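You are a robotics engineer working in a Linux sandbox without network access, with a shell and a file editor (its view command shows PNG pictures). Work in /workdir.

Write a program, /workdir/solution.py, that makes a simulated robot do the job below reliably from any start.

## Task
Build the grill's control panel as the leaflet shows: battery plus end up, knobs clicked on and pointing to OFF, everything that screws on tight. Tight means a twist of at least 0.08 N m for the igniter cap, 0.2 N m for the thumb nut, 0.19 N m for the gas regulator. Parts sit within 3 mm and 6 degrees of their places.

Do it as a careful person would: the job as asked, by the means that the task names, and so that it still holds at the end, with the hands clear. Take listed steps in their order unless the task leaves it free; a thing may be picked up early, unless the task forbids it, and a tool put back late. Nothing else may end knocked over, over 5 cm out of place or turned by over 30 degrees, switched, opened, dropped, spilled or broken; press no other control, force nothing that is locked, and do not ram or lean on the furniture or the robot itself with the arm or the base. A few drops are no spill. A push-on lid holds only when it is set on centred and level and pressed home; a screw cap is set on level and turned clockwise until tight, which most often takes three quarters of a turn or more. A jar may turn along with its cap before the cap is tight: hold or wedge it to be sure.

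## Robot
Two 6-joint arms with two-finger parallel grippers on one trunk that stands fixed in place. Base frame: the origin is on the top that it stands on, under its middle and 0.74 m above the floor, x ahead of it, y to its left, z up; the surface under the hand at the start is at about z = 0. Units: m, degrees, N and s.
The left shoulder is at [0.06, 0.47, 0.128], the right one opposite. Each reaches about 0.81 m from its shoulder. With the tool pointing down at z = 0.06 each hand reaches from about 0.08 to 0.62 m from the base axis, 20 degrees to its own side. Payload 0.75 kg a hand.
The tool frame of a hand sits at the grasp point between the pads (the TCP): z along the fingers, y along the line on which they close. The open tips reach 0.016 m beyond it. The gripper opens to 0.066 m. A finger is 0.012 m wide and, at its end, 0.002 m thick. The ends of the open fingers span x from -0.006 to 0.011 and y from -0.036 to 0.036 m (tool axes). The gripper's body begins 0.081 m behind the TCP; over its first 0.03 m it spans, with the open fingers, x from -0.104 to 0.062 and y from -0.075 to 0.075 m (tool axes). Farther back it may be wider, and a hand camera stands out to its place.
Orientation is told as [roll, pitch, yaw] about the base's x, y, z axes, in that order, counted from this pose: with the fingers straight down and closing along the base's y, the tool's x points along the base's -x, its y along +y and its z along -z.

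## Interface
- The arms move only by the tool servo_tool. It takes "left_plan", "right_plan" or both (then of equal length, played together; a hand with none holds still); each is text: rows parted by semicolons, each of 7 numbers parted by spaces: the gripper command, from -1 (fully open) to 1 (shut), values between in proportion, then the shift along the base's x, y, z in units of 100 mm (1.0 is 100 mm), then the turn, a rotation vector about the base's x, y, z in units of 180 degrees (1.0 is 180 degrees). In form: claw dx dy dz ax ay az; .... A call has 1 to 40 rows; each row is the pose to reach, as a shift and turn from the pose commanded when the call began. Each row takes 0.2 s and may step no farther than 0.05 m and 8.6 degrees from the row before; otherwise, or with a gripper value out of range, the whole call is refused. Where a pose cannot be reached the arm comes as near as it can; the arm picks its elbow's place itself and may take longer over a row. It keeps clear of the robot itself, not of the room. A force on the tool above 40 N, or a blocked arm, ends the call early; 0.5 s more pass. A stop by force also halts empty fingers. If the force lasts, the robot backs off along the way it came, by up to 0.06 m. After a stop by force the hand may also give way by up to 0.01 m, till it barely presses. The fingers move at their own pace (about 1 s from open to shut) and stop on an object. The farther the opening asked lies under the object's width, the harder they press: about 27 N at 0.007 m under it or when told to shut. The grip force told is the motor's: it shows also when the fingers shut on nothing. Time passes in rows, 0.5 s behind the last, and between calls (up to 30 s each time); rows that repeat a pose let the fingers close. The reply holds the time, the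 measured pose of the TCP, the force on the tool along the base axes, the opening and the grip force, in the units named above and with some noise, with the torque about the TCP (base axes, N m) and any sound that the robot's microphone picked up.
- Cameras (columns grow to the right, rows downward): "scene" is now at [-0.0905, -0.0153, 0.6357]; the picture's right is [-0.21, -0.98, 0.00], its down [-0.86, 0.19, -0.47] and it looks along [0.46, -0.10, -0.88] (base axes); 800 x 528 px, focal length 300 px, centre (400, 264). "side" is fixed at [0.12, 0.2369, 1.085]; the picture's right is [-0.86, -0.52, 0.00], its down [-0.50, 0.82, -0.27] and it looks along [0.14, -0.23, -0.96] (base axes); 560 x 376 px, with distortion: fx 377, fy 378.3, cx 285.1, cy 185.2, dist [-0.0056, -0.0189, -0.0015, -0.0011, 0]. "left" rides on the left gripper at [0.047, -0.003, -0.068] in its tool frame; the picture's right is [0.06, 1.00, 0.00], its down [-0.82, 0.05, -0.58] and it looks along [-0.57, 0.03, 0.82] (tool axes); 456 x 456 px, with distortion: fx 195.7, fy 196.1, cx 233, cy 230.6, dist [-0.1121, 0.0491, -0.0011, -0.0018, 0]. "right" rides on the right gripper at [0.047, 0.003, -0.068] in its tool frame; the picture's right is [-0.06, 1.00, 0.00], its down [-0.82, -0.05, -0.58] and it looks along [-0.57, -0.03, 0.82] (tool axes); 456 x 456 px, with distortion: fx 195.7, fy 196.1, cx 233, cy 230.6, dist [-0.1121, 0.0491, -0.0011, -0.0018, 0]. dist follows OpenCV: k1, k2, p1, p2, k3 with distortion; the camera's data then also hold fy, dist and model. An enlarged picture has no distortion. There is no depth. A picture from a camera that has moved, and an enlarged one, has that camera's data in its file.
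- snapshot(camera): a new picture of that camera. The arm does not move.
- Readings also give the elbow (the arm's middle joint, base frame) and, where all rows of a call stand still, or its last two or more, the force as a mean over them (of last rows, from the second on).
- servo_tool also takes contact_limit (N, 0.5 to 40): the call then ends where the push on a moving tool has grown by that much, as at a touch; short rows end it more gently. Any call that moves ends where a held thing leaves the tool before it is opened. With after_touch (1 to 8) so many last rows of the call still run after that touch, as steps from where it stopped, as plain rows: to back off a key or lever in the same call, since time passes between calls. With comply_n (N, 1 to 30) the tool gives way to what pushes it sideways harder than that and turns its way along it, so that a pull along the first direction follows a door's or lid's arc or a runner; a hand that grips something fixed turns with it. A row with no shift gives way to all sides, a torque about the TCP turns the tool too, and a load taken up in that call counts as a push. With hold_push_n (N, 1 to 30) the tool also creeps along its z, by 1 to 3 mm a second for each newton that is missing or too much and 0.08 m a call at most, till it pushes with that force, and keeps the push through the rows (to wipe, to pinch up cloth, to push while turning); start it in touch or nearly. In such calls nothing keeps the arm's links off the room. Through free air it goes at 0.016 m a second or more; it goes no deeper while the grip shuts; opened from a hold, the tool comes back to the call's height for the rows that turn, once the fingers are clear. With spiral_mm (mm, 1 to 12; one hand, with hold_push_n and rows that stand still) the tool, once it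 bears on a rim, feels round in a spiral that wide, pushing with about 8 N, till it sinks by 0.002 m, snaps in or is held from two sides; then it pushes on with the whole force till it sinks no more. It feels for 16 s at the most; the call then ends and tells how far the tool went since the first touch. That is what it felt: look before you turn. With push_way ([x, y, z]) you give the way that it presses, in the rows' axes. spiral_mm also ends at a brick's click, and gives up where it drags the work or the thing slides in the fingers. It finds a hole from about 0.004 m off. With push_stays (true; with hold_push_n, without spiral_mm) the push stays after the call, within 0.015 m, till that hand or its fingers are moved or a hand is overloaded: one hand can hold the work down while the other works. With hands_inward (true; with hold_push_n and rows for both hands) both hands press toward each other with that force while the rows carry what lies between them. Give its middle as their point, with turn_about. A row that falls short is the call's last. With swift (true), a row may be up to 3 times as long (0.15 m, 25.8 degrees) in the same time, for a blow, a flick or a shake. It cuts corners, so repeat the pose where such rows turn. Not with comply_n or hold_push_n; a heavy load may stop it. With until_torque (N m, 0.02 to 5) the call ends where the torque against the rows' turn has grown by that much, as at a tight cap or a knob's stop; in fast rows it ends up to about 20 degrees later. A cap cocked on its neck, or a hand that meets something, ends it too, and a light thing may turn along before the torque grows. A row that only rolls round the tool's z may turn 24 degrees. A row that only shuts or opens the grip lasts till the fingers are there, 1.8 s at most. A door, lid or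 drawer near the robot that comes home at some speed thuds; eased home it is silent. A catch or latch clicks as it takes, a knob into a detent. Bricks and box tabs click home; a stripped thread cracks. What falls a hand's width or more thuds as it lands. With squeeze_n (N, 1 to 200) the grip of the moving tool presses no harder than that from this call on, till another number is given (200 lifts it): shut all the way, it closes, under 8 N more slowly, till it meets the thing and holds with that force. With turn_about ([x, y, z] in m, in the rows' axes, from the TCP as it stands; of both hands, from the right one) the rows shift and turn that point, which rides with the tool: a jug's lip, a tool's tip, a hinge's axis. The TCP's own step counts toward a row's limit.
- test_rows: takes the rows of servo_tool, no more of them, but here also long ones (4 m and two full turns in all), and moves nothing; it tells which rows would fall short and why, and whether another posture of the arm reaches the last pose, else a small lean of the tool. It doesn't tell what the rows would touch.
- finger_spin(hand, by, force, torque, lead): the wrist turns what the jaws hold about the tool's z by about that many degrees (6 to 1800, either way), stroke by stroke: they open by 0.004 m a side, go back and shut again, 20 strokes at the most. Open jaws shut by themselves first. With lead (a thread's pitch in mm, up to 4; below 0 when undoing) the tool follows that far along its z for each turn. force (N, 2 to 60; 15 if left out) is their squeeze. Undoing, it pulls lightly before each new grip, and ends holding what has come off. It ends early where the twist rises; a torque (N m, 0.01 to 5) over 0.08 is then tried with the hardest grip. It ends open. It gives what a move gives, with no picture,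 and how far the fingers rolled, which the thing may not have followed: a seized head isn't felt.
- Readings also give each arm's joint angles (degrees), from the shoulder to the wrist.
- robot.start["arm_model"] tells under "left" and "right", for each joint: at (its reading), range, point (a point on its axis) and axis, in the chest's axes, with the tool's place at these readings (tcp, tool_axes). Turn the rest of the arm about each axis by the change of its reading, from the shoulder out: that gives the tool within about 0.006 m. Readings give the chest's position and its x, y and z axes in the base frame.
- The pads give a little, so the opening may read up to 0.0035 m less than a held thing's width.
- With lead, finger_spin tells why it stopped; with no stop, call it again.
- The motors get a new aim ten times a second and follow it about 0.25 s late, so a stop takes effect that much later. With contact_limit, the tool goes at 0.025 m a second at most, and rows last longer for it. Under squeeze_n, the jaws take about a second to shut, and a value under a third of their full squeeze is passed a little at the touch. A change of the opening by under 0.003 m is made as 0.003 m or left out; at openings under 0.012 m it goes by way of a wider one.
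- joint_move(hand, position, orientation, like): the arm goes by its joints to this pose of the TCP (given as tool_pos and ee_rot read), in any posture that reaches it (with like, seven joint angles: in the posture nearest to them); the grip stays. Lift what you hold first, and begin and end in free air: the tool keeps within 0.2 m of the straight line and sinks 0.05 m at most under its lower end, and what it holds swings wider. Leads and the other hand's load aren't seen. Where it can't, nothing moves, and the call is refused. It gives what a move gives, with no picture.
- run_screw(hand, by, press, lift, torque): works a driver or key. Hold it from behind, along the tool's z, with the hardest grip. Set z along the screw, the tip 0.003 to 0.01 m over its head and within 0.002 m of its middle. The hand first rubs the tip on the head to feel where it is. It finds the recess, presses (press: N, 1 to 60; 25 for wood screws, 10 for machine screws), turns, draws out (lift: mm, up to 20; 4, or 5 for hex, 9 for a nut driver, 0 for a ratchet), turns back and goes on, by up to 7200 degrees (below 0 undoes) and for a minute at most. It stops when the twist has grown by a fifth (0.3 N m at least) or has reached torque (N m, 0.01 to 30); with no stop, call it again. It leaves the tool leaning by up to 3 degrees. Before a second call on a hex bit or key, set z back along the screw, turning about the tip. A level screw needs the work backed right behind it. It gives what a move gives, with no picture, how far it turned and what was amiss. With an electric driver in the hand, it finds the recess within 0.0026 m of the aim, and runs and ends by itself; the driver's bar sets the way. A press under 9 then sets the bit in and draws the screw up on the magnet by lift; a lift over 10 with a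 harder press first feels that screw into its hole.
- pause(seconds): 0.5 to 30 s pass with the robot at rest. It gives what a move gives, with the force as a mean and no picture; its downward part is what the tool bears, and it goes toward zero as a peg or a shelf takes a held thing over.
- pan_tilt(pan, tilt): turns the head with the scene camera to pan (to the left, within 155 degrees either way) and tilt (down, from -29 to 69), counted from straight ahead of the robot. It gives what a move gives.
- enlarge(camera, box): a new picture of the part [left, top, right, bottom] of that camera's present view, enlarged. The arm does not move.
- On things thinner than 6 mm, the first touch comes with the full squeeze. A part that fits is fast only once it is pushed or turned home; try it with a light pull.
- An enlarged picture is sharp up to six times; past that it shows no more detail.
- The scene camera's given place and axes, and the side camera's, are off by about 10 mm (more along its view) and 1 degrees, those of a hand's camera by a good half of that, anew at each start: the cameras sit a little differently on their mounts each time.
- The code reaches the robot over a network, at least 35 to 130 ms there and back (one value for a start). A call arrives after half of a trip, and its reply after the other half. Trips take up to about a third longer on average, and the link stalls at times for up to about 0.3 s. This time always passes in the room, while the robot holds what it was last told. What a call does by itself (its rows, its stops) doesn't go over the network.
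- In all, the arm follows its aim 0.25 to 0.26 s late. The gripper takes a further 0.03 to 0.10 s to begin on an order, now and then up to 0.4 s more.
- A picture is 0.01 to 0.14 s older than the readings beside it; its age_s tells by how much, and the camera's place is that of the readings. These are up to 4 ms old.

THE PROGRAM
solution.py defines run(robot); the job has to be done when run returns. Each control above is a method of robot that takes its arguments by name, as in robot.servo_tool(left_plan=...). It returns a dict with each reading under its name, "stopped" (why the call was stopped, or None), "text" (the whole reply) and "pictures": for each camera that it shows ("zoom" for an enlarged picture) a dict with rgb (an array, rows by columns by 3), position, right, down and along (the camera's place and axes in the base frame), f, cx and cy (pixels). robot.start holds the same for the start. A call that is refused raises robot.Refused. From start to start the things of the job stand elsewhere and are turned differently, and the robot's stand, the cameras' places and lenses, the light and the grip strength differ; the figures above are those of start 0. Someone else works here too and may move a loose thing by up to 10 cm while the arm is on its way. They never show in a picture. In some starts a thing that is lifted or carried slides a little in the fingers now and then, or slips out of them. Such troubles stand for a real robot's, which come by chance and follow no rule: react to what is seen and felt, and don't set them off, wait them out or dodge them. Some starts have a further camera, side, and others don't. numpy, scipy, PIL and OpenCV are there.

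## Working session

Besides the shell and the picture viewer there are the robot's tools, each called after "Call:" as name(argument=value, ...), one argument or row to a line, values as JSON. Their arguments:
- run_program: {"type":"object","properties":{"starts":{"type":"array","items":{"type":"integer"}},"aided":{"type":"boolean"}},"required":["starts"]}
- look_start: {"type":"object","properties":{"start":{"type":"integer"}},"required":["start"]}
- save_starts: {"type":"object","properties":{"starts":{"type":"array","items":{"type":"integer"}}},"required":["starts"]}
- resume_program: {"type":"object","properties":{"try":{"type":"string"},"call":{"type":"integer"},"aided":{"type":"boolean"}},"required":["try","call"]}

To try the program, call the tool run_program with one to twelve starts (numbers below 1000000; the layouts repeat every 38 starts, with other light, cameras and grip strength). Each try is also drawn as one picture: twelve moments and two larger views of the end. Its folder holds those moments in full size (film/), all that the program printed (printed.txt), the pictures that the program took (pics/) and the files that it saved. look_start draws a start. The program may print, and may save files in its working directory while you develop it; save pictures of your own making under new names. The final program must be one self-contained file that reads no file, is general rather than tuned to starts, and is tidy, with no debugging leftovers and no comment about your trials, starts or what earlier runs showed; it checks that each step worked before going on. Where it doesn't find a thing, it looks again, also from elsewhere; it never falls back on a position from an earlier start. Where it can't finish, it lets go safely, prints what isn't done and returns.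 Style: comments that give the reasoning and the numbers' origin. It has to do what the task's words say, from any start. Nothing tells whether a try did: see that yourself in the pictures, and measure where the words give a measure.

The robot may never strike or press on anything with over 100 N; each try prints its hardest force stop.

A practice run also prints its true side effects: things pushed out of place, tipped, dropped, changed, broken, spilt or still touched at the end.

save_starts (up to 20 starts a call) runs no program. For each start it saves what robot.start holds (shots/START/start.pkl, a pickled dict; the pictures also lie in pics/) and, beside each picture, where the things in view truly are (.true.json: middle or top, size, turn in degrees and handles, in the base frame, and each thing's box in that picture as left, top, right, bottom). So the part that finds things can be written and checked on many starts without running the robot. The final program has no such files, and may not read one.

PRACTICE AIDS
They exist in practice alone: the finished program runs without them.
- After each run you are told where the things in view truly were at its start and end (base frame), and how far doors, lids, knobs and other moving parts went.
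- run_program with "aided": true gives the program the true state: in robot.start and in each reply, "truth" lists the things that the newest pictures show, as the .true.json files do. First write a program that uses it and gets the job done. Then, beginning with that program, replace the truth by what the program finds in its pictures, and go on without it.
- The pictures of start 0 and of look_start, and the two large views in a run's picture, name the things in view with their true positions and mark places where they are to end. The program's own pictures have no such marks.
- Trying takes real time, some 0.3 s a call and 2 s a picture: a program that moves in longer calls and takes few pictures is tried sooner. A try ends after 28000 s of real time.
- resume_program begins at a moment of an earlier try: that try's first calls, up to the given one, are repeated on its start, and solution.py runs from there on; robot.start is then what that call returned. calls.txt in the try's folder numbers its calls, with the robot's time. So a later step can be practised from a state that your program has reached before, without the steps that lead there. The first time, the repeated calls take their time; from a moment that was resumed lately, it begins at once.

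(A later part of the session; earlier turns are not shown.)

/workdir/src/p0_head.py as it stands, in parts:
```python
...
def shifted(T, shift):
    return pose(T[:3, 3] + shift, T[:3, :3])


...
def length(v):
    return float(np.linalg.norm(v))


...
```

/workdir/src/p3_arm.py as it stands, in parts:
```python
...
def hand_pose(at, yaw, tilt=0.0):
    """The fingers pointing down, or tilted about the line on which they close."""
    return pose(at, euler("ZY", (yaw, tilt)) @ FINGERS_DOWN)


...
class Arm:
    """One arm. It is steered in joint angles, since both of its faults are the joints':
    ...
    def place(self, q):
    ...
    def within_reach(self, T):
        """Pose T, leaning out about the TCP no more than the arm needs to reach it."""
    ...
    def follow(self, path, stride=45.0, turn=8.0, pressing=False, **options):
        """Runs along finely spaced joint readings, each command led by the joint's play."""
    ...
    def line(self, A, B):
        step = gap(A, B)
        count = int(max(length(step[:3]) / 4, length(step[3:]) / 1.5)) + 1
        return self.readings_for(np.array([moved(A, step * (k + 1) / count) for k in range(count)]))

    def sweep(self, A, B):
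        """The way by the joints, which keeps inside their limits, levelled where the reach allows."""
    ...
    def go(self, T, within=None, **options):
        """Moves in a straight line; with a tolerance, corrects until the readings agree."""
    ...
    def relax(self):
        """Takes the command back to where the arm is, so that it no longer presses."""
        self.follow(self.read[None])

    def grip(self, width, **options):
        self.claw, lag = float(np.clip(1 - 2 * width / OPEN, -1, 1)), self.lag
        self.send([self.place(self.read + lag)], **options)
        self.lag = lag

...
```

```bash
cd /workdir && cat src/p0_head.py src/p1_shape.py
```

```text
"""Builds the grill's control panel."""
import collections
import functools
import itertools

import cv2
import numpy as np
from scipy.optimize import least_squares
from scipy.spatial import ConvexHull
from scipy.spatial.transform import Rotation

# Lengths are in millimetres and angles in degrees throughout; only the calls to the robot convert.
# A pose is a 4 x 4 matrix.

X, Y, Z = np.eye(3)


def unit(v):
    v = np.asarray(v, float)
    return v / np.maximum(np.linalg.norm(v, axis=-1, keepdims=True), 1e-12)


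def pose(at=(0, 0, 0), turn=(0, 0, 0)):
    """The pose at a point, turned by a rotation vector or a rotation matrix."""
    T = np.eye(4)
    turn = np.asarray(turn, float)
    T[:3, :3] = turn if turn.ndim == 2 else cv2.Rodrigues(np.radians(turn))[0]
    T[:3, 3] = at
    return T


def inv(T):
    return pose(-T[:3, :3].T @ T[:3, 3], T[:3, :3].T)


def carry(T, points):
    return np.asarray(points, float) @ T[:3, :3].T + T[:3, 3]


def turn_of(R):
    return Rotation.from_matrix(R[:3, :3]).as_rotvec(degrees=True)


def gap(A, B):
    """Shift and turn, in the outer axes, that take pose A to pose B."""
    return np.r_[B[:3, 3] - A[:3, 3], turn_of(B[:3, :3] @ A[:3, :3].T)]


def moved(T, step):
    """The inverse of gap: pose T after a shift, and a turn about its own origin."""
    return pose(T[:3, 3] + step[:3], pose(turn=step[3:])[:3, :3] @ T[:3, :3])


def shifted(T, shift):
    return pose(T[:3, 3] + shift, T[:3, :3])


def yaw_of(T):
    return np.degrees(np.arctan2(T[1, 0], T[0, 0]))


def tilt_of(T):
    return angle_between(T[:3, 2], Z)


def angle_between(a, b):
    return np.degrees(np.arccos(np.clip(unit(a) @ unit(b), -1, 1)))


def swing(a, b):
    """The smallest turn that takes direction a to direction b."""
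    return unit(np.cross(a, b)) * angle_between(a, b)


def wrap(angle, period=360.0):
    return (angle + period / 2) % period - period / 2


def length(v):
    return float(np.linalg.norm(v))


def corners(xs, ys, zs):
    return np.array(list(itertools.product(xs, ys, zs)), float)


def euler(order, angles):
    return Rotation.from_euler(order, angles, degrees=True).as_matrix()


def spun(T, angle):
    """Pose T turned about its own z."""
    return T @ pose(turn=Z * angle)


class Setback(Exception):
    """A step did not go as planned; the text tells what was seen or felt."""


# ---------------------------------------------------------------------------------------------
# Shapes: what a thing looks like from any side
# ---------------------------------------------------------------------------------------------

class Shape:
    """A rigid thing made of convex solids and turned profiles, kept as points along its edges
    (to fit it to a picture), points on its faces (for its colours) and planes (for what it hides)."""

    def __init__(self, step=1.5):
        self.step = step
        self.edges = np.zeros((0, 13))      # point, direction, normals of both faces, rounding
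        self.walls = np.zeros((0, 16))      # point on the axis, axes (3 x 3), radius, normal (r, z), side
        self.faces = np.zeros((0, 6))       # point, normal
        self.paint = []                     # colour name of each face point
        self.solids = []                    # planes of each convex solid
        self.hulls = []                     # and its corners

    def _along(self, a, b, step=None):
        n = int(length(b - a) / (step or self.step) + 0.731)
        return a + (b - a) * ((np.arange(n) + 0.5) / max(n, 1))[:, None]

    def _edge(self, p, t, n1, n2, rounding=0.0):
        rows = np.empty((len(p), 13))
        rows[:, :3], rows[:, 3:6], rows[:, 6:9], rows[:, 9:12], rows[:, 12] = p, t, n1, n2, rounding
        self.edges = np.vstack([self.edges, rows])

    def _face(self, p, n, paint):
        self.faces = np.vstack([self.faces, np.hstack([p, np.broadcast_to(n, p.shape)])])
        self.paint += [paint] * len(p)

    def block(self, corners):
        """A convex solid that hides what is behind it and shows no edges of its own."""
        planes = ConvexHull(corners).equations
        self.solids.append(planes[np.sort(np.unique(planes.round(3) + 0.0, axis=0, return_index=True)[1])])
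        self.hulls.append(np.asarray(corners, float))
        return self.solids[-1]

    def solid(self, corners, paint, rounding=0.0):
        """The convex hull of the corners, grown by the rounding."""
        corners = np.array(corners, float)
        planes = self.block(corners)
        on = np.abs(corners @ planes[:, :3].T + planes[:, 3]) < 0.02
        for i, j in itertools.combinations(range(len(corners)), 2):
            sides = planes[on[i] & on[j], :3]
            if len(sides) == 2 and sides[0] @ sides[1] < 0.95:
                sides = sides[np.argsort(sides @ (1.0, 2.1, 4.3))]
                self._edge(self._along(corners[i], corners[j]), unit(corners[j] - corners[i]), *sides, rounding)
        for plane, ring in zip(planes, on.T):
            n, rim = plane[:3], corners[ring]
            u = unit(rim[1] - rim[0])
            uv = np.array([u, np.cross(n, u)])
            flat = (rim - rim[0]) @ uv.T
            grid = [self._along(lo[None], hi[None], 2 * self.step)[:, 0] for lo, hi in zip(flat.min(0), flat.max(0))]
            p = rim[0] + np.reshape(list(itertools.product(*grid)), (-1, 2)) @ uv
            self._face(p[(p @ planes[:, :3].T + planes[:, 3]).max(1) < 0.05] + n * rounding, n, paint)
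        planes[:, 3] -= 0.7 * rounding
        return self

    def box(self, xs, ys, zs, paint, rounding=0.0):
        spans = [(min(s) + rounding, max(s) - rounding) for s in (xs, ys, zs)]
        return self.solid(list(itertools.product(*spans)), paint, rounding)

    def turned(self, profile, paint, at=(0, 0, 0), axis=Z, hides=True):
        """A profile of (radius, height) points, listed up the outside, turned about an axis."""
        profile = np.array(profile, float)
        frame = pose(at, swing(Z, axis))
        R = frame[:3, :3]
        way = unit(np.diff(profile, axis=0))
        normals = np.c_[way[:, 1], -way[:, 0]]

        def ring(radius, step):
            a = np.linspace(0, 2 * np.pi, max(8, int(2 * np.pi * radius / step)), endpoint=False)
            return np.c_[np.cos(a), np.sin(a), 0 * a]

        for (r, h), before, after in zip(profile[1:-1], normals[:-1], normals[1:]):
            out = ring(r, self.step)
            self._edge(carry(frame, out * r + Z * h), np.cross(Z, out) @ R.T,
                       *[(out * n[0] + Z * n[1]) @ R.T for n in (before, after)])
        paints = [paint] * len(way) if isinstance(paint, str) else paint
        for a, b, n, name in zip(profile[:-1], profile[1:], normals, paints):
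            for r, h in self._along(a, b, 2 * self.step):
                out = ring(r, 2 * self.step)
                self._face(carry(frame, out * r + Z * h), (out * n[0] + Z * n[1]) @ R.T, name)
            if n[0] > 0.05:
                rows = [np.r_[carry(frame, Z * h), R.T.ravel(), r, n, side]
                        for r, h in self._along(a, b) for side in (-1, 1)]
                self.walls = np.vstack([self.walls] + rows)
                if hides:
                    out = ring(2.0, 1.0)
                    self.block(carry(frame, np.vstack([out * r + Z * h for r, h in (a, b)])))
        return self

    def line(self, points, normal):
        """A drawn outline that shows from the normal's side."""
        points = np.array(points, float)
        for a, b in zip(points[:-1], points[1:]):
            self._edge(self._along(a, b), unit(b - a), normal, normal)
        return self

    def stripe(self, xs, ys, z, paint, edges=True):
        """A stripe on a top face."""
        (x0, x1), (y0, y1) = xs, ys
        inset = (x1 - x0 > y1 - y0) * np.array([0, (y1 - y0) / 2, 0]) + (x1 - x0 <= y1 - y0) * X * (x1 - x0) / 2
        self._face(self._along((x0, y0, z) + inset, (x1, y1, z) - inset), Z, paint)
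        return self.line([(x0, y0, z), (x1, y0, z), (x1, y1, z), (x0, y1, z), (x0, y0, z)], Z) if edges else self

    def add(self, other, T):
        """Takes in another shape that stands at pose T."""
        def placed(rows, vectors):
            rows = rows.copy()
            for k in range(0, 3 * vectors, 3):
                rows[:, k:k + 3] = rows[:, k:k + 3] @ T[:3, :3].T + (T[:3, 3] if k == 0 else 0)
            return rows

        self.edges = np.vstack([self.edges, placed(other.edges, 4)])
        self.walls = np.vstack([self.walls, placed(other.walls, 4)])
        self.faces = np.vstack([self.faces, placed(other.faces, 2)])
        self.hulls = self.hulls + [carry(T, hull) for hull in other.hulls]
        self.paint = self.paint + other.paint
        self.solids = self.solids + [planes @ inv(T) for planes in other.solids]
        return self

    def bounds(self, margin=0.0):
        """The corners of the box around it."""
        points = np.vstack(self.hulls)
        return corners(*zip(points.min(0) - margin, points.max(0) + margin))

    def cloud(self):
        """Points all over it, about 5 mm apart."""
        points = np.vstack(self.hulls + [self.edges[:, :3], self.faces[:, :3]])
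        return points[np.unique(np.round(points / 5), axis=0, return_index=True)[1]]

    def distance(self, points):
        """How far each point lies outside, at the least."""
        return np.min([(planes[:, :3] @ points.T + planes[:, 3:]).max(0) for planes in self.solids], axis=0)

    def outline(self, eye):
        """Points and directions of the edges that face an eye, and which of them these are."""
        p, t, n1, n2, rounding = np.split(self.edges, [3, 6, 9, 12], axis=1)
        to_eye = unit(eye - p)
        f1, f2 = (n1 * to_eye).sum(1), (n2 * to_eye).sum(1)
        # A rounded edge shows where its surface turns away from the eye, or else at its middle.
        limb = unit(np.cross(t, to_eye))
        limb *= np.sign((limb * (n1 + n2)).sum(1))[:, None]
        crease = np.minimum(f1, f2) > 0
        p = p + rounding * np.where(crease[:, None], unit(n1 + n2), limb)
        shows = (np.maximum(f1, f2) > 0) & ~(crease & (rounding[:, 0] > 0.9))
        # A turned wall shows where it is seen edge on.
        centre, ex, ey, ez, r, nr, nz, side = np.split(self.walls, [3, 6, 9, 12, 13, 14, 15], axis=1)
        cx, cy, cz = (((eye - centre) * e).sum(1, keepdims=True) for e in (ex, ey, ez))
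        cosine = (r - nz * cz / nr) / np.maximum(np.hypot(cx, cy), 1e-6)
        a = np.arctan2(cy, cx) + side * np.arccos(np.clip(cosine, -1, 1))
        out = np.cos(a) * ex + np.sin(a) * ey
        return (np.vstack([p, centre + r * out]), np.vstack([t, nr * ez - nz * out]),
                np.r_[shows, np.abs(cosine[:, 0]) < 0.98])

    def hides(self, eye, points, margin=-0.25):
        """Which points lie behind one of the solids, these grown by the margin."""
        hidden = np.zeros(len(points), bool)
        rays = (points - eye).T
        for planes in self.solids:
            height = (planes[:, :3] @ eye + planes[:, 3] - margin)[:, None]
            rate = planes[:, :3] @ rays
            cut = -height / np.where(rate == 0, 1e-9, rate)
            enter = np.where(rate < 0, cut, 0).max(0)
            leave = np.where(rate >= 0, cut, 1).min(0)
            hidden |= enter < leave
        return hidden


# ---------------------------------------------------------------------------------------------
# Pictures, and fitting a shape to them
# ---------------------------------------------------------------------------------------------

SHRINK = 3      # searches run on a grid this many pixels wide


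class View:
    """An enlarged (hence undistorted) picture with its camera's pose."""

    def __init__(self, picture, camera):
        self.rgb = np.asarray(picture["rgb"])
        self.smooth = cv2.GaussianBlur(self.rgb.astype(np.float32), (0, 0), 0.9)
        self.camera = camera
        self.f = float(picture["f"])
        self.centre = np.array([picture["cx"], picture["cy"]], float) - 0.5
        self.size = np.array(self.rgb.shape[1::-1])

    def edge_field(self):
        """The direction of the edge at each place of a coarse grid, as a vector at twice its angle."""
        small = cv2.resize(self.smooth, None, fx=1 / SHRINK, fy=1 / SHRINK, interpolation=cv2.INTER_AREA)
        gx, gy = (cv2.Sobel(small, cv2.CV_32F, *d) / 8 for d in ((1, 0), (0, 1)))
        strength = (gx * gx + gy * gy).sum(2) + 40.0
        return np.dstack([(gx * gx - gy * gy).sum(2), 2 * (gx * gy).sum(2)]) / strength[..., None]

    def tint(self):
        """Red over blue, green over both, and brightness, as logarithms: a colour cast only shifts them."""
        r, g, b = np.moveaxis(np.log(self.smooth + 6), -1, 0)
        return np.dstack([r - b, g - (r + b) / 2, (r + g + b) / 3])

    def project(self, points):
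        p = carry(inv(self.camera), points)
        return self.centre + self.f * p[..., :2] / np.maximum(p[..., 2:], 1.0)

    def at_height(self, pixels, z):
        rays = (np.asarray(pixels) - self.centre) / self.f @ self.camera[:3, :2].T + self.camera[:3, 2]
        return self.camera[:3, 3] + rays * (z - self.camera[2, 3]) / rays[..., 2:]

    def silhouette(self, shape, T, margin=0.0):
        """The pixels that a shape at pose T covers, grown by a margin in millimetres."""
        mask = np.zeros(self.rgb.shape[:2], np.uint8)
        for hull in shape.hulls:
            points = carry(T, hull)
            depth = carry(inv(self.camera), points)[:, 2]
            if depth.min() > 20:
                rim = cv2.convexHull(np.round(np.clip(self.project(points), -2e4, 2e4)).astype(np.int32))
                cv2.fillConvexPoly(mask, rim, 1)
                cv2.polylines(mask, [rim], True, 1, 1 + int(2 * margin * self.f / depth.mean()))
        return mask > 0

    def covers(self, pixels, border=2):
        return ((pixels > border) & (pixels < self.size - 1 - border)).all(-1)

    def unhidden(self, shape, T, points, others):
        """Which points of a shape at pose T are in the picture and behind nothing."""
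        eye = self.camera[:3, 3]
        world = carry(T, points)
        index = np.flatnonzero(self.covers(self.project(world)))
        index = index[~shape.hides(carry(inv(T), eye), points[index])]
        for other, where, margin in others:
            back = inv(where)
            index = index[~other.hides(carry(back, eye), carry(back, world[index]), margin)]
        return index

    def outline(self, shape, T, others=()):
        """The visible edge points of a shape at pose T, and their directions, in its own frame."""
        p, t, shows = shape.outline(carry(inv(T), self.camera[:3, 3]))
        index = np.flatnonzero(shows)
        index = index[self.unhidden(shape, T, p[index], others)]
        return p[index], t[index], index

    def across(self, T, p, t):
        """Pixels of edge points, and the direction across the edge at each."""
        pixels = self.project(carry(T, p))
        along = unit(self.project(carry(T, p + 0.1 * t)) - pixels)
        return pixels, np.c_[-along[:, 1], along[:, 0]]

    def find_edges(self, pixels, normals, reach):
        """For each pixel, how far along its normal a colour step lies, and how clear it is (0 to 1)."""
        steps = np.arange(-int(reach) - 3, int(reach) + 4, dtype=float)
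        line = pixels[:, None] + steps[:, None] * normals[:, None]
        profile = 0
        for aside in (-2, 0, 2):
            grid = (line + aside * normals[:, None, ::-1] * (1, -1)).astype(np.float32)
            profile = profile + cv2.remap(self.smooth, grid, None, cv2.INTER_LINEAR, borderMode=cv2.BORDER_REPLICATE)
        slope = np.linalg.norm(profile[:, 2:] - profile[:, :-2], axis=2) / 6
        before, here, after = slope[:, :-2], slope[:, 1:-1], slope[:, 2:]
        offset = steps[2:-2] + np.clip(0.5 * (before - after) / np.minimum(before - 2 * here + after, -1e-6), -0.5, 0.5)
        # Grain gives slopes of about 1.5 grey levels a pixel; true edges give 5 to 100.
        clear = np.where((here >= before) & (here > after), here ** 2 / (here ** 2 + 30.0), 0) * (here > 2.0)
        best = np.argmax(clear * here ** 0.3 * np.exp(-(offset / reach) ** 2), axis=1)
        rows = np.arange(len(pixels))
        return offset[rows, best], clear[rows, best]


class Fit:
    """A fitted pose; support is the share of the expected edges that were found at it."""

    def __init__(self, T, support, count, information):
        self.T, self.support, self.count, self.information = T, support, count, information


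def fit(shape, T, views, spread, others=(), reaches=(12, 8, 5, 3, 2.5, 2), expected=None):
    """Moves a shape from pose T until its edges lie on those of the pictures (Gauss-Newton).
    spread tells how far each shift and turn, in the outer axes, may lie from the expected pose."""
    expected = T if expected is None else expected
    prior = np.diag(1 / np.square(np.array(spread, float)))
    information, support, count = prior, 0.0, 0
    for reach in reaches:
        rows, misses, weights = [], [], []
        for view, part in zip(views, shape if isinstance(shape, list) else itertools.repeat(shape)):
            p, t, _ = view.outline(part, T, others)
            if len(p) == 0:
                continue
            pixels, normals = view.across(T, p, t)
            offset, clear = view.find_edges(pixels, normals, reach)
            world = carry(T, p)
            q = carry(inv(view.camera), world)
            pull = np.c_[normals, -(normals * q[:, :2]).sum(1) / q[:, 2]] * view.f / q[:, 2:]
            pull = pull @ view.camera[:3, :3].T
            rows.append(np.c_[pull, np.radians(np.cross(world - T[:3, 3], pull))])
            misses.append(offset)
            weights.append(clear)
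        if not rows:
            return Fit(T, 0.0, 0, prior)
        J, miss, clear = np.vstack(rows), np.concatenate(misses), np.concatenate(weights)
        step, drift = np.zeros(6), gap(expected, T)
        for scale in np.geomspace(reach, max(reach / 4, 0.8), 5):
            # Neighbouring points err alike, so each counts as if it were good to about 2 pixels.
            weight = clear / (1 + ((miss - J @ step) / scale) ** 2) ** 2 / 4
            information = J.T @ (J * weight[:, None]) + prior
            step = np.linalg.solve(information, J.T @ (weight * miss) - prior @ drift)
        T = moved(T, step)
        support, count = float(np.mean(np.minimum(2 * clear, 1) * (np.abs(miss - J @ step) < 1.6))), len(miss)
    return Fit(T, support, count, information)


def search(shape, T, view, reach, others=()):
    """Slides a shape's outline over a picture, by up to reach millimetres. Returns how well the
    edge directions agree at the best place (0 to 1), and the pose moved there."""
    p, t, _ = view.outline(shape, T, others)
    if len(p) < 10:
        return 0.0, T
    pixels, n = view.across(T, p, t)
    middle = carry(T, p.mean(0))
    cells = np.round((pixels + 0.5) / SHRINK - 0.5).astype(int)
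    low, high = cells.min(0), cells.max(0) + 1
    pad = int(min(reach * view.f / length(middle - view.camera[:3, 3]), 400) / SHRINK) + 1
    pattern = np.zeros((*(high - low)[::-1], 2), np.float32)
    np.add.at(pattern, tuple((cells - low).T[::-1]), np.c_[n[:, 0] ** 2 - n[:, 1] ** 2, 2 * n[:, 0] * n[:, 1]])
    field = np.pad(view.edge_field, ((pad, pad + 1), (pad, pad + 1), (0, 0)))
    score = cv2.matchTemplate(field[low[1]:high[1] + 2 * pad, low[0]:high[0] + 2 * pad], pattern, cv2.TM_CCORR)
    _, best, _, at = cv2.minMaxLoc(score)
    there = view.at_height(view.project(middle) + (np.array(at) - pad) * SHRINK, middle[2])
    return best / len(p), shifted(T, there - middle)


def locate(shape, guesses, view, reach, spread, others=(), tries=3):
    """The best fit near any of the guessed poses."""
    found = sorted((search(shape, T, view, reach, others) for T in guesses), key=lambda each: -each[0])
    # A far shift changes the perspective, so the search is made once more from where it ended.
    starts = [search(shape, T, view, reach / 4, others)[1] for _, T in found[:tries]]
    return max((fit(shape, T, [view], spread, others) for T in starts), key=lambda each: each.support)
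```

```bash
cd /workdir && cat src/p5_survey.py dev/h.py; cat dev/lg.sh; cat dev/cfg.json
```

```text
# ---------------------------------------------------------------------------------------------
# Finding the loose things
# ---------------------------------------------------------------------------------------------

TABLE = corners((-30, 640), (-640, 640), [0])       # as much of the top as the arms can reach

# The ranges of View.tint for each paint, counted from the table's tint, as measured on the parts.
PAINTS = {"brass": ((0.3, 0.1, -9), (9, 9, 9)), "red": ((0.15, -9, -9), (9, -0.2, 9)),
          "blue": ((-9, -0.25, -9), (-0.38, 0.02, 0)), "green": ((-0.6, 0.07, -9), (0.2, 9, -0.2)),
          "black": ((-0.45, -0.13, -9), (0.15, 0.07, -0.5)), "white": ((-0.5, -0.17, -0.25), (-0.1, 0.05, 9)),
          "steel": ((-0.5, -0.13, -0.9), (0.15, 0.06, 9)), "wood": ((0.2, -0.06, -1.3), (1.0, 0.17, 9))}


def paint_match(view, shape, T, wood, others=()):
    """How well the colours in the picture agree with the shape's (0 to 1); each paint counts alike."""
    points, normals = shape.faces[:, :3], shape.faces[:, 3:]
    index = np.flatnonzero((unit(carry(inv(T), view.camera[:3, 3]) - points) * normals).sum(1) > 0.3)
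    index = index[view.unhidden(shape, T, points[index], others)]
    u, v = np.round(view.project(carry(T, points[index]))).astype(int).T
    tint, paint = view.tint[v, u] - wood, np.array(shape.paint)[index]
    shares = [in_paint(tint[paint == name], name).mean() for name in PAINTS if (paint == name).sum() >= 4]
    return float(np.mean(shares)) if shares else 0.0


def in_paint(tint, name):
    low, high = PAINTS[name]
    return ((tint > low) & (tint < high)).all(-1)


def table_mask(view):
    u, v = np.meshgrid(*map(np.arange, view.size))
    ground = view.at_height(np.dstack([u, v]), 0)
    ahead = (ground - view.camera[:3, 3]) @ view.camera[:3, 2] > 0
    return ahead & ((ground > TABLE.min(0)) & (ground < TABLE.max(0)))[..., :2].all(-1)


def blobs(view, wood, covered, least, keen):
    """Patches of the table, largest first, that are not wood and that nothing known covers."""
    tint = (view.tint - wood) * keen
    odd = ((np.abs(tint[..., 0]) > 0.15) | (np.abs(tint[..., 1]) > 0.09) | (tint[..., 2] < -0.85)) & ~covered
    scale = view.f / length(view.at_height(view.size / 2, 0) - view.camera[:3, 3])
    # The gaps between the planks are under 3 mm wide.
    odd = cv2.morphologyEx(odd.astype(np.uint8), cv2.MORPH_OPEN, np.ones((int(3 * scale) + 2,) * 2))
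    count, labels, stats, _ = cv2.connectedComponentsWithStats(odd)
    order = 1 + np.argsort(-stats[1:, cv2.CC_STAT_AREA])
    return [labels == k for k in order if stats[k, cv2.CC_STAT_AREA] > least * scale ** 2]


def likeness(view, blob, shape, found, wood, others):
    """How well a fit explains a blob, from 0 to 1: by its edges, its colours and its extent."""
    covers = (view.silhouette(shape, found.T, 1.5) & blob).sum() / blob.sum()
    return found.support * paint_match(view, shape, found.T, wood, others) * covers ** 0.3


def identify(view, blob, wood, others):
    """The upright thing that best explains a blob, with its likeness."""
    pixels = np.argwhere(blob)[:, ::-1]
    ground = view.at_height(pixels, 10)
    axis = np.linalg.eigh(np.cov(ground[:, :2].T))[1][:, 1]
    long = np.ptp(ground[:, :2] @ axis) > 170
    results = []
    for kind in [PANEL] if long else [each for each in LEAFLET_ORDER + [STAND] if each is not PANEL]:
        at = view.at_height(pixels.mean(0), kind.height / 2) * (1, 1, 0)
        if long:
            turns = [np.degrees(np.arctan2(axis[1], axis[0])) + np.arange(-6, 7, 2) + end for end in (0, 180)]
        else:
            turns = np.array_split(np.arange(0, kind.period or 1, 15), max(1, kind.period // 90))
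        for yaws in turns:
            found = locate(kind.shape, [pose(at, Z * yaw) for yaw in yaws], view, 12 + kind.radius / 3,
                           (10, 10, 1.5, 0.7, 0.7, 10), others, tries=1)
            results.append((likeness(view, blob, kind.shape, found, wood, others), Thing(kind, found.T)))
    return max(results, key=lambda each: each[0])


def merit(view, shape, found, wood, others):
    """Compares fits in one picture: each edge found speaks for a pose, each one missed against it.
    Left alone, the parts lie flat, on their sides or (the knob) at 120 degrees."""
    natural = min(abs(tilt_of(found.T) - tilt) for tilt in (0, 90, 120, 180)) < 6
    return ((2 * found.support - 1) * np.sqrt(found.count * paint_match(view, shape, found.T, wood, others))
            * (1 if natural else 0.75))


def recognise(kind, at, view, reach, wood, others, tilts=range(0, 181, 15)):
    """The best fit of a part whose middle is within reach of a point, however it lies on the table."""
    fits = []
    for tilt in tilts:
        flat = tilt % 180 == 0
        guesses = [pose(at * (1, 1, 0), Z * yaw) @ kind.lying(euler("YZ", (tilt, spin)))
                   for spin in range(0, 1 if flat else kind.period or 1, 45)
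                   for yaw in range(0, kind.period or 1 if flat else 360, 15)]
        found = sorted((search(kind.shape, T, view, reach) for T in guesses), key=lambda each: -each[0])
        give = 0.7 if flat else 4
        fits += [fit(kind.shape, T, [view], (10, 10, 1.5, give, give, 10), others, (22, 15, 10, 7, 5, 3, 2))
                 for _, T in found[:6 if tilt % 30 == 0 else 3]]
    fits = sorted(fits, key=lambda each: -each.support)[:15]
    return max(fits, key=lambda each: merit(view, kind.shape, each, wood, others))


class Survey:
    """Takes stock of the table: each patch that nothing known explains is looked at closely."""

    def __init__(self, bench):
        self.bench = bench

    def missing(self):
        """The kinds of which fewer are known than the leaflet asks for."""
        known = [thing.kind for thing in self.bench.loose + self.bench.mounted]
        return [kind for kind in LEAFLET_ORDER if known.count(kind) < len(kind.seats)]

    def covered(self, view):
        """Pixels that are off the table or show something known."""
        shapes = self.bench.scenery() + [(arm.body(), pose()) for arm in self.bench.arms]
        return ~table_mask(view) | np.any([view.silhouette(shape, T, 5) for shape, T in shapes], axis=0)

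    def wood(self, view):
        """The table's tint in a picture."""
        bare = ~self.covered(view)
        return np.median(view.tint[bare if bare.mean() > 0.02 else ~bare], axis=0)

    def others(self, but=None):
        return [arm.fingers() for arm in self.bench.arms] + [(shape, T, 1) for shape, T in self.bench.scenery(but)]

    def admit(self, thing):
        new = all(length(thing.middle - other.middle) > 12 for other in self.bench.loose)
        self.bench.loose += [thing] * new
        return new

    def scan(self, look, view, wood, least, keen=1):
        """Takes in what stands upright in a picture; returns a close picture and a blob of each other patch."""
        done, riddles = np.zeros(view.rgb.shape[:2], bool), []
        for _ in range(25):
            left = blobs(view, wood, self.covered(view) | done, least, keen)
            if not left:
                break
            ground = view.at_height(np.argwhere(left[0])[:, ::-1], 10)
            close = look(corners(*zip(ground.min(0) - 35, ground.max(0) + 35)))
            u, v = np.clip(close.project(ground), 0, close.size - 1).astype(int).T
            found = blobs(close, wood, self.covered(close), 40, keen)
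            blob = max(found, key=lambda each: each[v, u].sum(), default=None)
            if blob is not None and blob[v, u].any():
                # Parts that stand reach a likeness of 0.65 and more, fallen ones 0.45 at most.
                score, thing = identify(close, blob, wood, self.others())
                if score < (0.6 if thing.kind.waist else 0.42):
                    riddles.append((close, blob))
                elif self.admit(thing) and (view.silhouette(thing.kind.shape, thing.T, 5) & left[0]).any():
                    continue
            done |= left[0]
        return riddles

    def solve(self, riddles, wood, tried):
        """Tries each missing part, lying any way, on the few thickest patches that have its colours.
        The thin ones are shadows along the edges of known things."""
        answers = []
        for kind in [each for each in self.missing() if each.waist]:
            patches = []
            for view, blob in riddles:
                painted = np.any([in_paint(view.tint - wood, name) for name in set(kind.shape.paint)], axis=0) & blob
                if painted.sum() > 0.25 * blob.sum():
                    at = view.at_height(np.argwhere(painted)[:, ::-1].mean(0), 10)
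                    pixel = length(at - view.camera[:3, 3]) / view.f
                    patches.append((pixel * cv2.distanceTransform(blob.astype(np.uint8), cv2.DIST_L2, 3).max(), at, view, blob))
            for _, at, view, blob in sorted(patches, key=lambda each: -each[0])[:6]:
                if all(other is not kind or length(at - there) > 6 for other, there in tried):
                    tried.append((kind, at))
                    found = recognise(kind, at, view, 20, wood, self.others())
                    answers.append((likeness(view, blob, kind.shape, found, wood, self.others()), Thing(kind, found.T)))
        for score, thing in sorted(answers, key=lambda each: -each[0]):
            if score > 0.45 and thing.kind in self.missing():
                self.admit(thing)

    def comb(self, look, views, wood):
        """Goes through pictures: again while parts are missing, since one may have run into another's
        patch, and then with keener eyes, since grey steel differs little from pale wood."""
        tried = []
        for keen in (1, 1, 1.7, 1.7):
            known = len(self.bench.loose)
            self.solve([riddle for view in views for riddle in self.scan(look, view, wood, 70, keen)], wood, tried)
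            if not self.missing() or keen > 1 and len(self.bench.loose) == known:
                break

    def run(self):
        """Looks over the whole table with the head's camera. Only parts that lie on the work are kept."""
        bench, head = self.bench, self.bench.head
        bench.loose = [thing for thing in bench.loose if thing.raised]
        wide = head.look(TABLE * (1, 0.8, 1))
        wood = self.wood(wide)
        # The panel is taken from the wide picture, where it lies whole; small things need closer ones.
        self.scan(head.look, wide, wood, 6000)
        tiles = itertools.product((-640, -320, 0, 320), (-30, 305))
        self.comb(head.look, [head.look(corners((x, x + 335), (y, y + 320), (0, 30)), 0) for y, x in tiles], wood)
# dev harness: logs to log.txt, keeps fitted views in views/, prints a short summary
import os,sys,time,pickle,traceback,json
np.set_printoptions(precision=1,suppress=True,linewidth=200)
_log=open('log.txt','w'); os.makedirs('views',exist_ok=True); _S=dict(n=0,calls=0,truth={},job=None,last=None,cmd={},depth=0)
_NAME={'gas valve':'valve','knob bezel':'bezel','burner knob':'knob','thumb nut':'thumb nut','spark igniter':'igniter','igniter battery':'battery','front panel':'panel','igniter cap':'igniter cap','gas regulator':'regulator','gas manifold':'manifold'}
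_CFG=json.load(open('/workdir/dev/cfg.json'))
def L(*a):
  if a: print(f"[{_S['calls']}]",*[round(x,2) if isinstance(x,float) else x for x in a],file=_log,flush=True)
def _read(r,s): return pose(1000*np.array(r[s+'_tool_pos']),euler('xyz',r[s+'_ee_rot'])@FINGERS_DOWN)
class _Rob:
    def __init__(s,r,start): s.r=r; s.start=start; s.Refused=r.Refused
    def __getattr__(s,n):
        f=getattr(s.r,n)
        def call(**k):
            _S['calls']+=1; r=f(**k); _S['last']=r
            if r.get('truth'): _S['truth']=r['truth']
            std=('time_s','left_','right_','chest','head','text','pictures','stopped','truth')
            ex={a:str(b)[:150] for a,b in r.items() if not a.startswith(std) and 'joints allow' not in a}
            if r.get('stopped') or (ex and n not in('enlarge','snapshot') and 'every row is in reach' not in ex) or n=='finger_spin': L('  !',n,{a:b for a,b in k.items() if 'plan' not in a},str(r.get('stopped'))[16:80],ex)
            for sd in ('left','right'):
                if n=='servo_tool' and sd+'_plan' in k:
                    row=np.array(k[sd+'_plan'].split(';')[-1].split(),float)[1:]*np.repeat((100,180),3)
                    c=_S['cmd'][sd]=moved(_S['cmd'].get(sd,_read(s.start,sd)),row)
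                    L('   c',sd[0],k[sd+'_plan'].count(';')+1,'at',_read(r,sd)[:3,3],'cmd-read',gap(_read(r,sd),c),'F',np.array(r[sd+'_ft_force']),'w',r[sd+'_width']*1000,'el',r[sd+'_joint angles'][3])
            return r
        return call
def _true(name,near):
    c=[t for t in _S['truth'] if _NAME.get(t['name'])==name]
    if not c: return None
    return min(c,key=lambda t:length(np.array(t['centre'][:2])*1000-near[:2]))
def _rel():
    j=_S['job']; th=j.thing
    if th is None: return ''
    T=th.T if j.hold is None else j.arm.tool@j.hold
    if th in j.bench.mounted: T=j.bench.manifold@T
    t=_true(th.kind.name,T[:3,3]); m=_true('manifold',T[:3,3])
    if not t: return ''
    M=pose((m['centre'][0]*1000,m['centre'][1]*1000,0),Z*m['yaw']) if m else j.bench.manifold
    return f"TRUE {carry(inv(M),np.array(t['centre'])*1000)} foot {t['foot_top_z'][0]*1000:.0f} yaw {wrap(t['yaw']-yaw_of(M)):.0f} tilt {t['tilt']}"
def _keep(who,shape,guess,view,f,others):
    _S['n']+=1; L(f'   v{_S["n"]} {who} sup',f.support,f.count,'moved',gap(guess,f.T))
    p,t,_=view.outline(shape,f.T,others); px,n=view.across(f.T,p,t) if len(p) else (np.zeros((0,2)),)*2
    ok=np.zeros(0,bool)
    if len(p): off,cl=view.find_edges(px,n,2); ok=(abs(off)<1.6)&(cl>.25)
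    j=_S['job']; hand=j.arm and j.arm.tool
    cv2.imwrite(f'views/{_S["n"]}.jpg',view.rgb[...,::-1],[cv2.IMWRITE_JPEG_QUALITY,93])
    pickle.dump(dict(who=who,px=px.astype(np.float32),ok=ok,T=f.T,guess=guess,camera=view.camera,f=view.f,cx=view.centre[0]+.5,cy=view.centre[1]+.5,kind=j.thing and j.thing.kind.name,tool=hand,width=j.arm and j.arm.width,sup=f.support,
        mounted=[(t.kind.name,t.T) for t in j.bench.mounted]),open(f'views/{_S["n"]}.pkl','wb'))
_locate,_fit=locate,fit
_QUIET=('recognise','identify','calibrate','find_camera','<genexpr>','<listcomp>','<lambda>')
def locate(shape,guesses,view,reach,spread,others=(),**k):
    f=_locate(shape,guesses,view,reach,spread,others,**k); who=sys._getframe(1).f_code.co_name
    if who not in _QUIET: _keep(who,shape,guesses[0],view,f,others)
    return f
def fit(shape,T,views,spread,others=(),*a,**k):
    f=_fit(shape,T,views,spread,others,*a,**k); who=sys._getframe(1).f_code.co_name
    if who not in _QUIET: _keep(who,shape,T,views[0],f,others)
    return f
def _wrap(cls,name,before=None,after=None):
    f=getattr(cls,name)
    def g(s,*a,**k):
        if before: L(*before(s,*a,**k))
        r=f(s,*a,**k)
        if after: L(*(after(s,r,*a,**k) or ()))
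        return r
    setattr(cls,name,g)
def _force(j): return np.array(j.arm.reply[j.arm.side+'_ft_force'])
_KINDS={k.name:k for k in LEAFLET_ORDER+[STAND]}
def _save(j):
    b=j.bench; st={k:v for k,v in j.robot.start.items()}
    pickle.dump(dict(start=st,calls=_S['calls'],cmd=_S['cmd'],manifold=b.manifold,leaflet=b.leaflet,loose=[(t.kind.name,t.T) for t in b.loose],mounted=[(t.kind.name,t.T) for t in b.mounted],
      arms=[{k:getattr(a,k) for k in('lag','error','claw','read','width','mount')} for a in b.arms],head=(b.head.told,b.head.mount)),open(f'state{len(b.mounted)}.pkl','wb'))
    return ('STATE',len(b.mounted),'t',_S['last'].get('time_s'))
def _load(robot,path):
    d=pickle.load(open(path,'rb')); j=_Job(_Rob(robot,d['start'])); b=j.bench; _S.update(calls=d['calls'],cmd=d['cmd'])
    b.manifold,b.leaflet=d['manifold'],d['leaflet']; b.loose=[Thing(_KINDS[n],T) for n,T in d['loose']]; b.mounted=[Thing(_KINDS[n],T) for n,T in d['mounted']]
    for t in b.mounted: b.work=Shape().add(b.work,pose()).add(t.kind.shape,t.T)
    for a,v in zip(b.arms,d['arms']): a.__dict__.update(v)
    b.head.told,b.head.mount=d['head']; j.prepare=lambda:None
    return j
_wrap(Job,'pick',lambda s,t,p:('PICK',t.kind.name,p.grip.arm.side,'final',p.final,'cost',float(p.cost),'w',p.grip.width,p.start[:3,3],'tilt',float(tilt_of(p.start)),'q',p.grip.arm.joints(p.start@p.grip.G)),
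      lambda s,r,t,p:(' picked w',s.arm.width,'F',s.arm.squeeze,'hold-nominal',gap(inv(p.grip.G),s.hold)) if r else (' replan',t.T[:3,3],'tilt',float(tilt_of(t.T)),_rel()))
_wrap(Job,'set_down',lambda s,T:('SETDOWN',T[:3,3],'tilt',float(tilt_of(T))),lambda s,r,T:(' set',gap(T,s.thing.T),'tilt',float(tilt_of(s.thing.T)),_rel()))
_wrap(Job,'align',lambda s,seat:(' ALIGN',seat[:3,3],'q',s.arm.joints(s.bench.manifold@seat@inv(s.hold))),lambda s,r,seat:(' aligned',gap(r,s.arm.tool@s.hold),'hold-nominal',gap(inv(s.grip.G),s.hold),_rel()))
_wrap(Job,'lower',None,lambda s,r,p,*a:(' lowered',float(s.height_over(p)),gap(p,s.arm.tool@s.hold),'F',_force(s)))
_wrap(Arm,'push',None,lambda s,r,f,**k:(' pushed z',s.tool[2,3],'F',_force(_S['job'])))
_wrap(Arm,'roll',None,lambda s,r,to,**k:('  roll',r,s.read[5],'z',s.tool[2,3],'w',s.width,'tq',s.reply[s.side+'_torque'][2],_rel()) if k.get('until_torque') else None)
_wrap(Job,'tighten',None,lambda s,r,p,roll:('  tighten',r,'w',s.arm.width,'walk',gap(p,s.arm.tool)[:2],_rel()))
_wrap(Job,'inspect',None,lambda s,r,seat:(' inspected',gap(seat,r),'misfit',float(s.thing.kind.misfit(seat,r))))
_wrap(Job,'fasten',None,lambda s,r,T:(' MOUNTED',s.thing.kind.name,_rel()))
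_wrap(Job,'hover',None,lambda s,r,p,l:('  hover',gap(p,s.arm.tool@s.hold)))
_wrap(Job,'refasten',lambda s:('REFASTEN',))
def _loud(name):
    f=getattr(Job,name)
    def g(s,*a,**k):
        try: return f(s,*a,**k)
        except Setback: raise
        except Exception: L('CRASH',traceback.format_exc()); print('CRASH',traceback.format_exc().splitlines()[-1][:200]); raise
    setattr(Job,name,g)
for _n in('fill','prepare','recover'): _loud(_n)
_wrap(Job,'fill',None,lambda s,r,*a:_save(s))
_wrap(Job,'prepare',None,lambda s,r,*a:_save(s))
_wrap(Job,'seek',lambda s,k:('SEEK',k.name))
_wrap(Job,'recover',lambda s:('RECOVER',))
_wrap(Survey,'run',None,lambda s,r:('SURVEY',[(t.kind.name,*t.T[:2,3].round().astype(int).tolist(),round(tilt_of(t.T))) for t in s.bench.loose],'MISSING',[k.name for k in s.missing()]))
_wrap(Survey,'solve',None,lambda s,r,riddles,wood,tried:(' riddles',[v.at_height(np.argwhere(b)[:,::-1].mean(0),10)[:2].round().tolist() for v,b in riddles],'missing',[k.name for k in s.missing()]) if riddles else None)
_init=Setback.__init__
def _sb(s,m): _init(s,m); L('SETBACK',m,_rel() if _S['job'] else ''); print('!',_S['calls'],m)
Setback.__init__=_sb
def _slide(j):
    t=_true(j.thing.kind.name,(j.arm.tool@j.hold)[:3,3])
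    return (carry(inv(j.arm.tool),np.array(t['centre'])*1000)-carry(j.hold,j.thing.kind.shape.bounds().mean(0)),t['tilt']) if t else ''
_wrap(Job,'sight_held',None,lambda s,r:('   held',r,gap(inv(s.grip.G),s.hold),'w',s.arm.width,'true-est',*_slide(s)))
_run,_Job=run,Job
def run(robot):
    global Job
    resumed=robot.start.get('time_s')!=0
    j=_S['job']=_load(robot,_CFG['resume']) if resumed else _Job(_Rob(robot,robot.start)); t0=time.process_time(); w0=time.time()
    Job=lambda r:j
    try:
        if resumed and _CFG.get('resurvey'): j.survey.run()
        if _CFG.get('steps'): del STEPS[_CFG['steps']:]
        _run(j.robot)
    except Exception: L(traceback.format_exc()); print(traceback.format_exc().splitlines()[-1])
    print('mounted',len(j.bench.mounted),'cpu',round(time.process_time()-t0),'wall',round(time.time()-w0))
#!/bin/bash
# lg.sh RUNPREFIX [from] [to] : the log without the single fits
awk -v a=${2:-0} -v b=${3:-99999} '{n=substr($1,2)+0} /^\[/{on=(n>=a&&n<=b)} on' /workdir/runs/$1*/log.txt | grep -Ev "${V:- v[0-9]+ | c [lr] }" | grep -v SURVEY | sed 's/  */ /g' | cut -c1-${W:-330}
{"resume":"/workdir/runs/035_start9/state0.pkl","resurvey":true}
```

```bash
cd /workdir && ls runs | tail -20; ls runs/037_start2 | head -30; sed -n 200,206p runs/037_start2/calls.txt | cut -c1-400; grep -n "  ! " runs/037_start2/log.txt | cut -c1-330 | head -20; df -h /workdir | tail -1
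```

```text
034_start4
034_start5
034_start6
034_start7
034_start8
035_start10
035_start11
035_start13
035_start14
035_start17
035_start9
036_start9
037_start10
037_start11
037_start12
037_start2
037_start4
037_start6
037_start8
037_start9
calls.txt
film
film.png
log.txt
pics
printed.txt
solution.py
state0.pkl
state1.pkl
state10.pkl
state11.pkl
state12.pkl
state13.pkl
state14.pkl
state15.pkl
state16.pkl
state2.pkl
state3.pkl
state4.pkl
state5.pkl
state6.pkl
state7.pkl
state8.pkl
state9.pkl
views
200 241.1 s servo_tool
201 242.1 s servo_tool
202 243.0 s servo_tool
203 244.9 s servo_tool
204 245.0 s enlarge
205 245.1 s enlarge
206 249.0 s servo_tool
25:[90]   ! test_rows {}  {'left hand would fall short': 'row 24, 25, 26, 27, 28, 29, 30 (row 24: joint 6 at its end (1 is at the shoulder); short by 0.007 m and 72.0 degrees; another posture of the arm reach'}
120:[152]   ! test_rows {}  {'left hand would fall short': 'row 18, 19, 20, 21, 22, 23, 24, 25, 26, 27, 28, 29, 30 (row 18: joint 6 at its end (1 is at the shoulder); short by 0.001 m and 138.0 degrees; another'}
121:[154]   ! test_rows {}  {'left hand would fall short': 'row 18, 19, 20, 21, 22, 23, 24, 25, 26, 27, 28, 29, 30 (row 18: the arm is stretched; short by 0.003 m and 288.0 degrees; another posture of the arm r'}
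122:[156]   ! test_rows {}  {'left hand would fall short': 'row 19, 20, 21, 22, 23, 24, 25, 26, 27, 28, 29, 30 (row 19: the arm is stretched; short by 0.004 m and 285.0 degrees; another posture of the arm reach'}
407:[401]   ! servo_tool {'hold_push_n': 10, 'push_way': [-0.113, 0.192, -0.975], 'spiral_mm': 3}  (left hand): it sank and bears again, or is held from two sides {'the left tool went since the first touch': '[-0.0013, 0.0016, -0.006]'}
469:[453]   ! servo_tool {'until_torque': 0.08}  (left hand): the torque grew by the amount asked; the commanded {}
666:[613]   ! servo_tool {'until_torque': 0.08} 6 (right hand): the torque grew by the amount asked; the command {}
734:[669]   ! test_rows {}  {'left hand would fall short': 'row 24, 25, 26, 27, 28, 29, 30 (row 24: joint 6 at its end (1 is at the shoulder); short by 0.009 m and 71.0 degrees; another posture of the arm reach'}
783:[700]   ! test_rows {}  {'left hand would fall short': 'row 25, 26, 27, 28, 29, 30 (row 25: joint 6 at its end (1 is at the shoulder); short by 0.001 m and 58.0 degrees; another posture of the arm reaches t'}
784:[702]   ! test_rows {}  {'left hand would fall short': 'row 24, 25, 26, 27, 28, 29, 30 (row 24: joint 6 at its end (1 is at the shoulder); short by 0.001 m and 54.0 degrees; another posture of the arm reach'}
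958:[822]   ! servo_tool {'hold_push_n': 10, 'push_way': [-0.103, -0.172, -0.98], 'spiral_mm': 3}  (right hand): it sank and bears again, or is held from two side {'the right tool went since the first touch': '[0.0, 0.002, -0.0014]', 'heard': 'snap'}
1012:[855]   ! servo_tool {'hold_push_n': 20, 'push_way': [-0.156, -0.227, -0.961]}  {'heard': 'snap'}
1125:[985]   ! servo_tool {'hold_push_n': 10, 'push_way': [-0.181, -0.21, -0.961], 'spiral_mm': 3}  {'the right tool went since the first touch': '[-0.0029, 0.0027, 0.0002]'}
1133:[990]   ! servo_tool {'hold_push_n': 10, 'push_way': [-0.18, -0.211, -0.961], 'spiral_mm': 3}  {'the right tool went since the first touch': '[-0.0001, -0.0002, -0.0001]'}
1162:[1008]   ! servo_tool {'hold_push_n': 20, 'push_way': [-0.21, -0.236, -0.949]}  {'heard': 'snap'}
1326:[1146]   ! servo_tool {'until_torque': 0.08} 7 (right hand): the torque grew by the amount asked; the command {}
1360:[1169]   ! test_rows {}  {'left hand would fall short': 'row 24, 25, 26, 27, 28, 29, 30 (row 24: joint 6 at its end (1 is at the shoulder); short by 0.003 m and 37.0 degrees; another posture of the arm reach'}
1422:[1218]   ! servo_tool {'until_torque': 0.08}  (left hand): the torque grew by the amount asked; the commanded {}
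/dev/vda        252G  7.0G   75G   9% /
```

```bash
cd /workdir && cat dev/build.py && cat > dev/e_wr.py <<'EOF'
import pickle
def run(robot):
    rec=[]; rng=np.random.default_rng(1)
    things=[np.array(t['centre'][:2])*1000 for t in robot.start['truth']]
    arms=[Arm(robot,s) for s in('left','right')]
    send=Arm.send
    def logged(s,aims,**o):
        r=send(s,aims,**o); rp=s.reply
        rec.append(dict(side=s.side,read=s.read.copy(),lag=s.lag.copy(),F=np.array(rp[s.side+'_ft_force']),T=np.array(rp[s.side+'_torque']),o=o,ok=r,tag=TAG[0],text=rp['text'],n=len(aims)))
        return r
    Arm.send=logged; TAG=['free']
    for a in arms: a.run(a.sweep(a.tool,a.rest))
    for a in arms:
        a.grip(0)
        for k in range(10):
            T=a.within_reach(hand_pose((rng.uniform(250,400),np.sign(a.shoulder[1])*rng.uniform(0,400),rng.uniform(150,220)),rng.uniform(-70,70),rng.uniform(-20,20)))
            TAG[0]='free'; a.run(a.sweep(a.tool,T))
            a.go(shifted(a.tool,rng.normal(0,5,3))); TAG[0]='still'; a.send([a.place(a.read+a.lag)]*3)
        a.run(a.sweep(a.tool,a.rest))
        # free spots
        spots=[np.array([x,y]) for x in range(160,460,20) for y in range(200,460,20)]
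        spots=[p*(1,np.sign(a.shoulder[1])) for p in spots]
        spots=[p for p in spots if min(length(p-t) for t in things)>75 and length(p-a.shoulder[:2])>260]
        for p in (spots[0],spots[len(spots)//2],spots[-1]):
            T=hand_pose((*p,20),0)
            TAG[0]='free'; a.run(a.sweep(a.tool,shifted(T,Z*140))); a.go(T)
            for z in (10,5,0):
                TAG[0]='press'; a.go(hand_pose((*p,z),0),stride=4,pressing=True); a.send([a.place(a.read+a.lag)]*3)
            TAG[0]='relax'; a.relax()
            TAG[0]='push'; a.send([a.place(a.read+a.lag)]*5,hold_push_n=20)
            TAG[0]='after'; a.send([a.place(a.read+a.lag)]*3)
            base=a.place(a.read+a.lag)
            for k in range(6):
                TAG[0]=f'up{k}'; a.send([shifted(a.place(a.read+a.lag),Z*4)]*3)
            TAG[0]='free'; 
            a.follow(a.line(a.tool,shifted(T,Z*140)))
            # a stop resets the command
            a.follow(a.line(a.tool,shifted(T,Z*-40)),contact_limit=5); TAG[0]='stopped'; a.send([a.place(a.read+a.lag)]*3)
            TAG[0]='free'; a.go(shifted(T,Z*140))
        a.run(a.sweep(a.tool,a.rest))
    pickle.dump(rec,open('rec.pkl','wb'))
EOF
python3 dev/build.py dev/e_wr.py
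```

```text
# usage: build.py [experiment.py]  -> solution.py
import sys,glob
src=''.join(open(f).read() for f in sorted(glob.glob('/workdir/src/p*.py')))
for f in sys.argv[1:]: src+='\n\n'+open(f).read()
open('/workdir/solution.py','w').write(src); compile(src,'solution.py','exec'); print(len(src.splitlines()),'lines')
2034 lines
```

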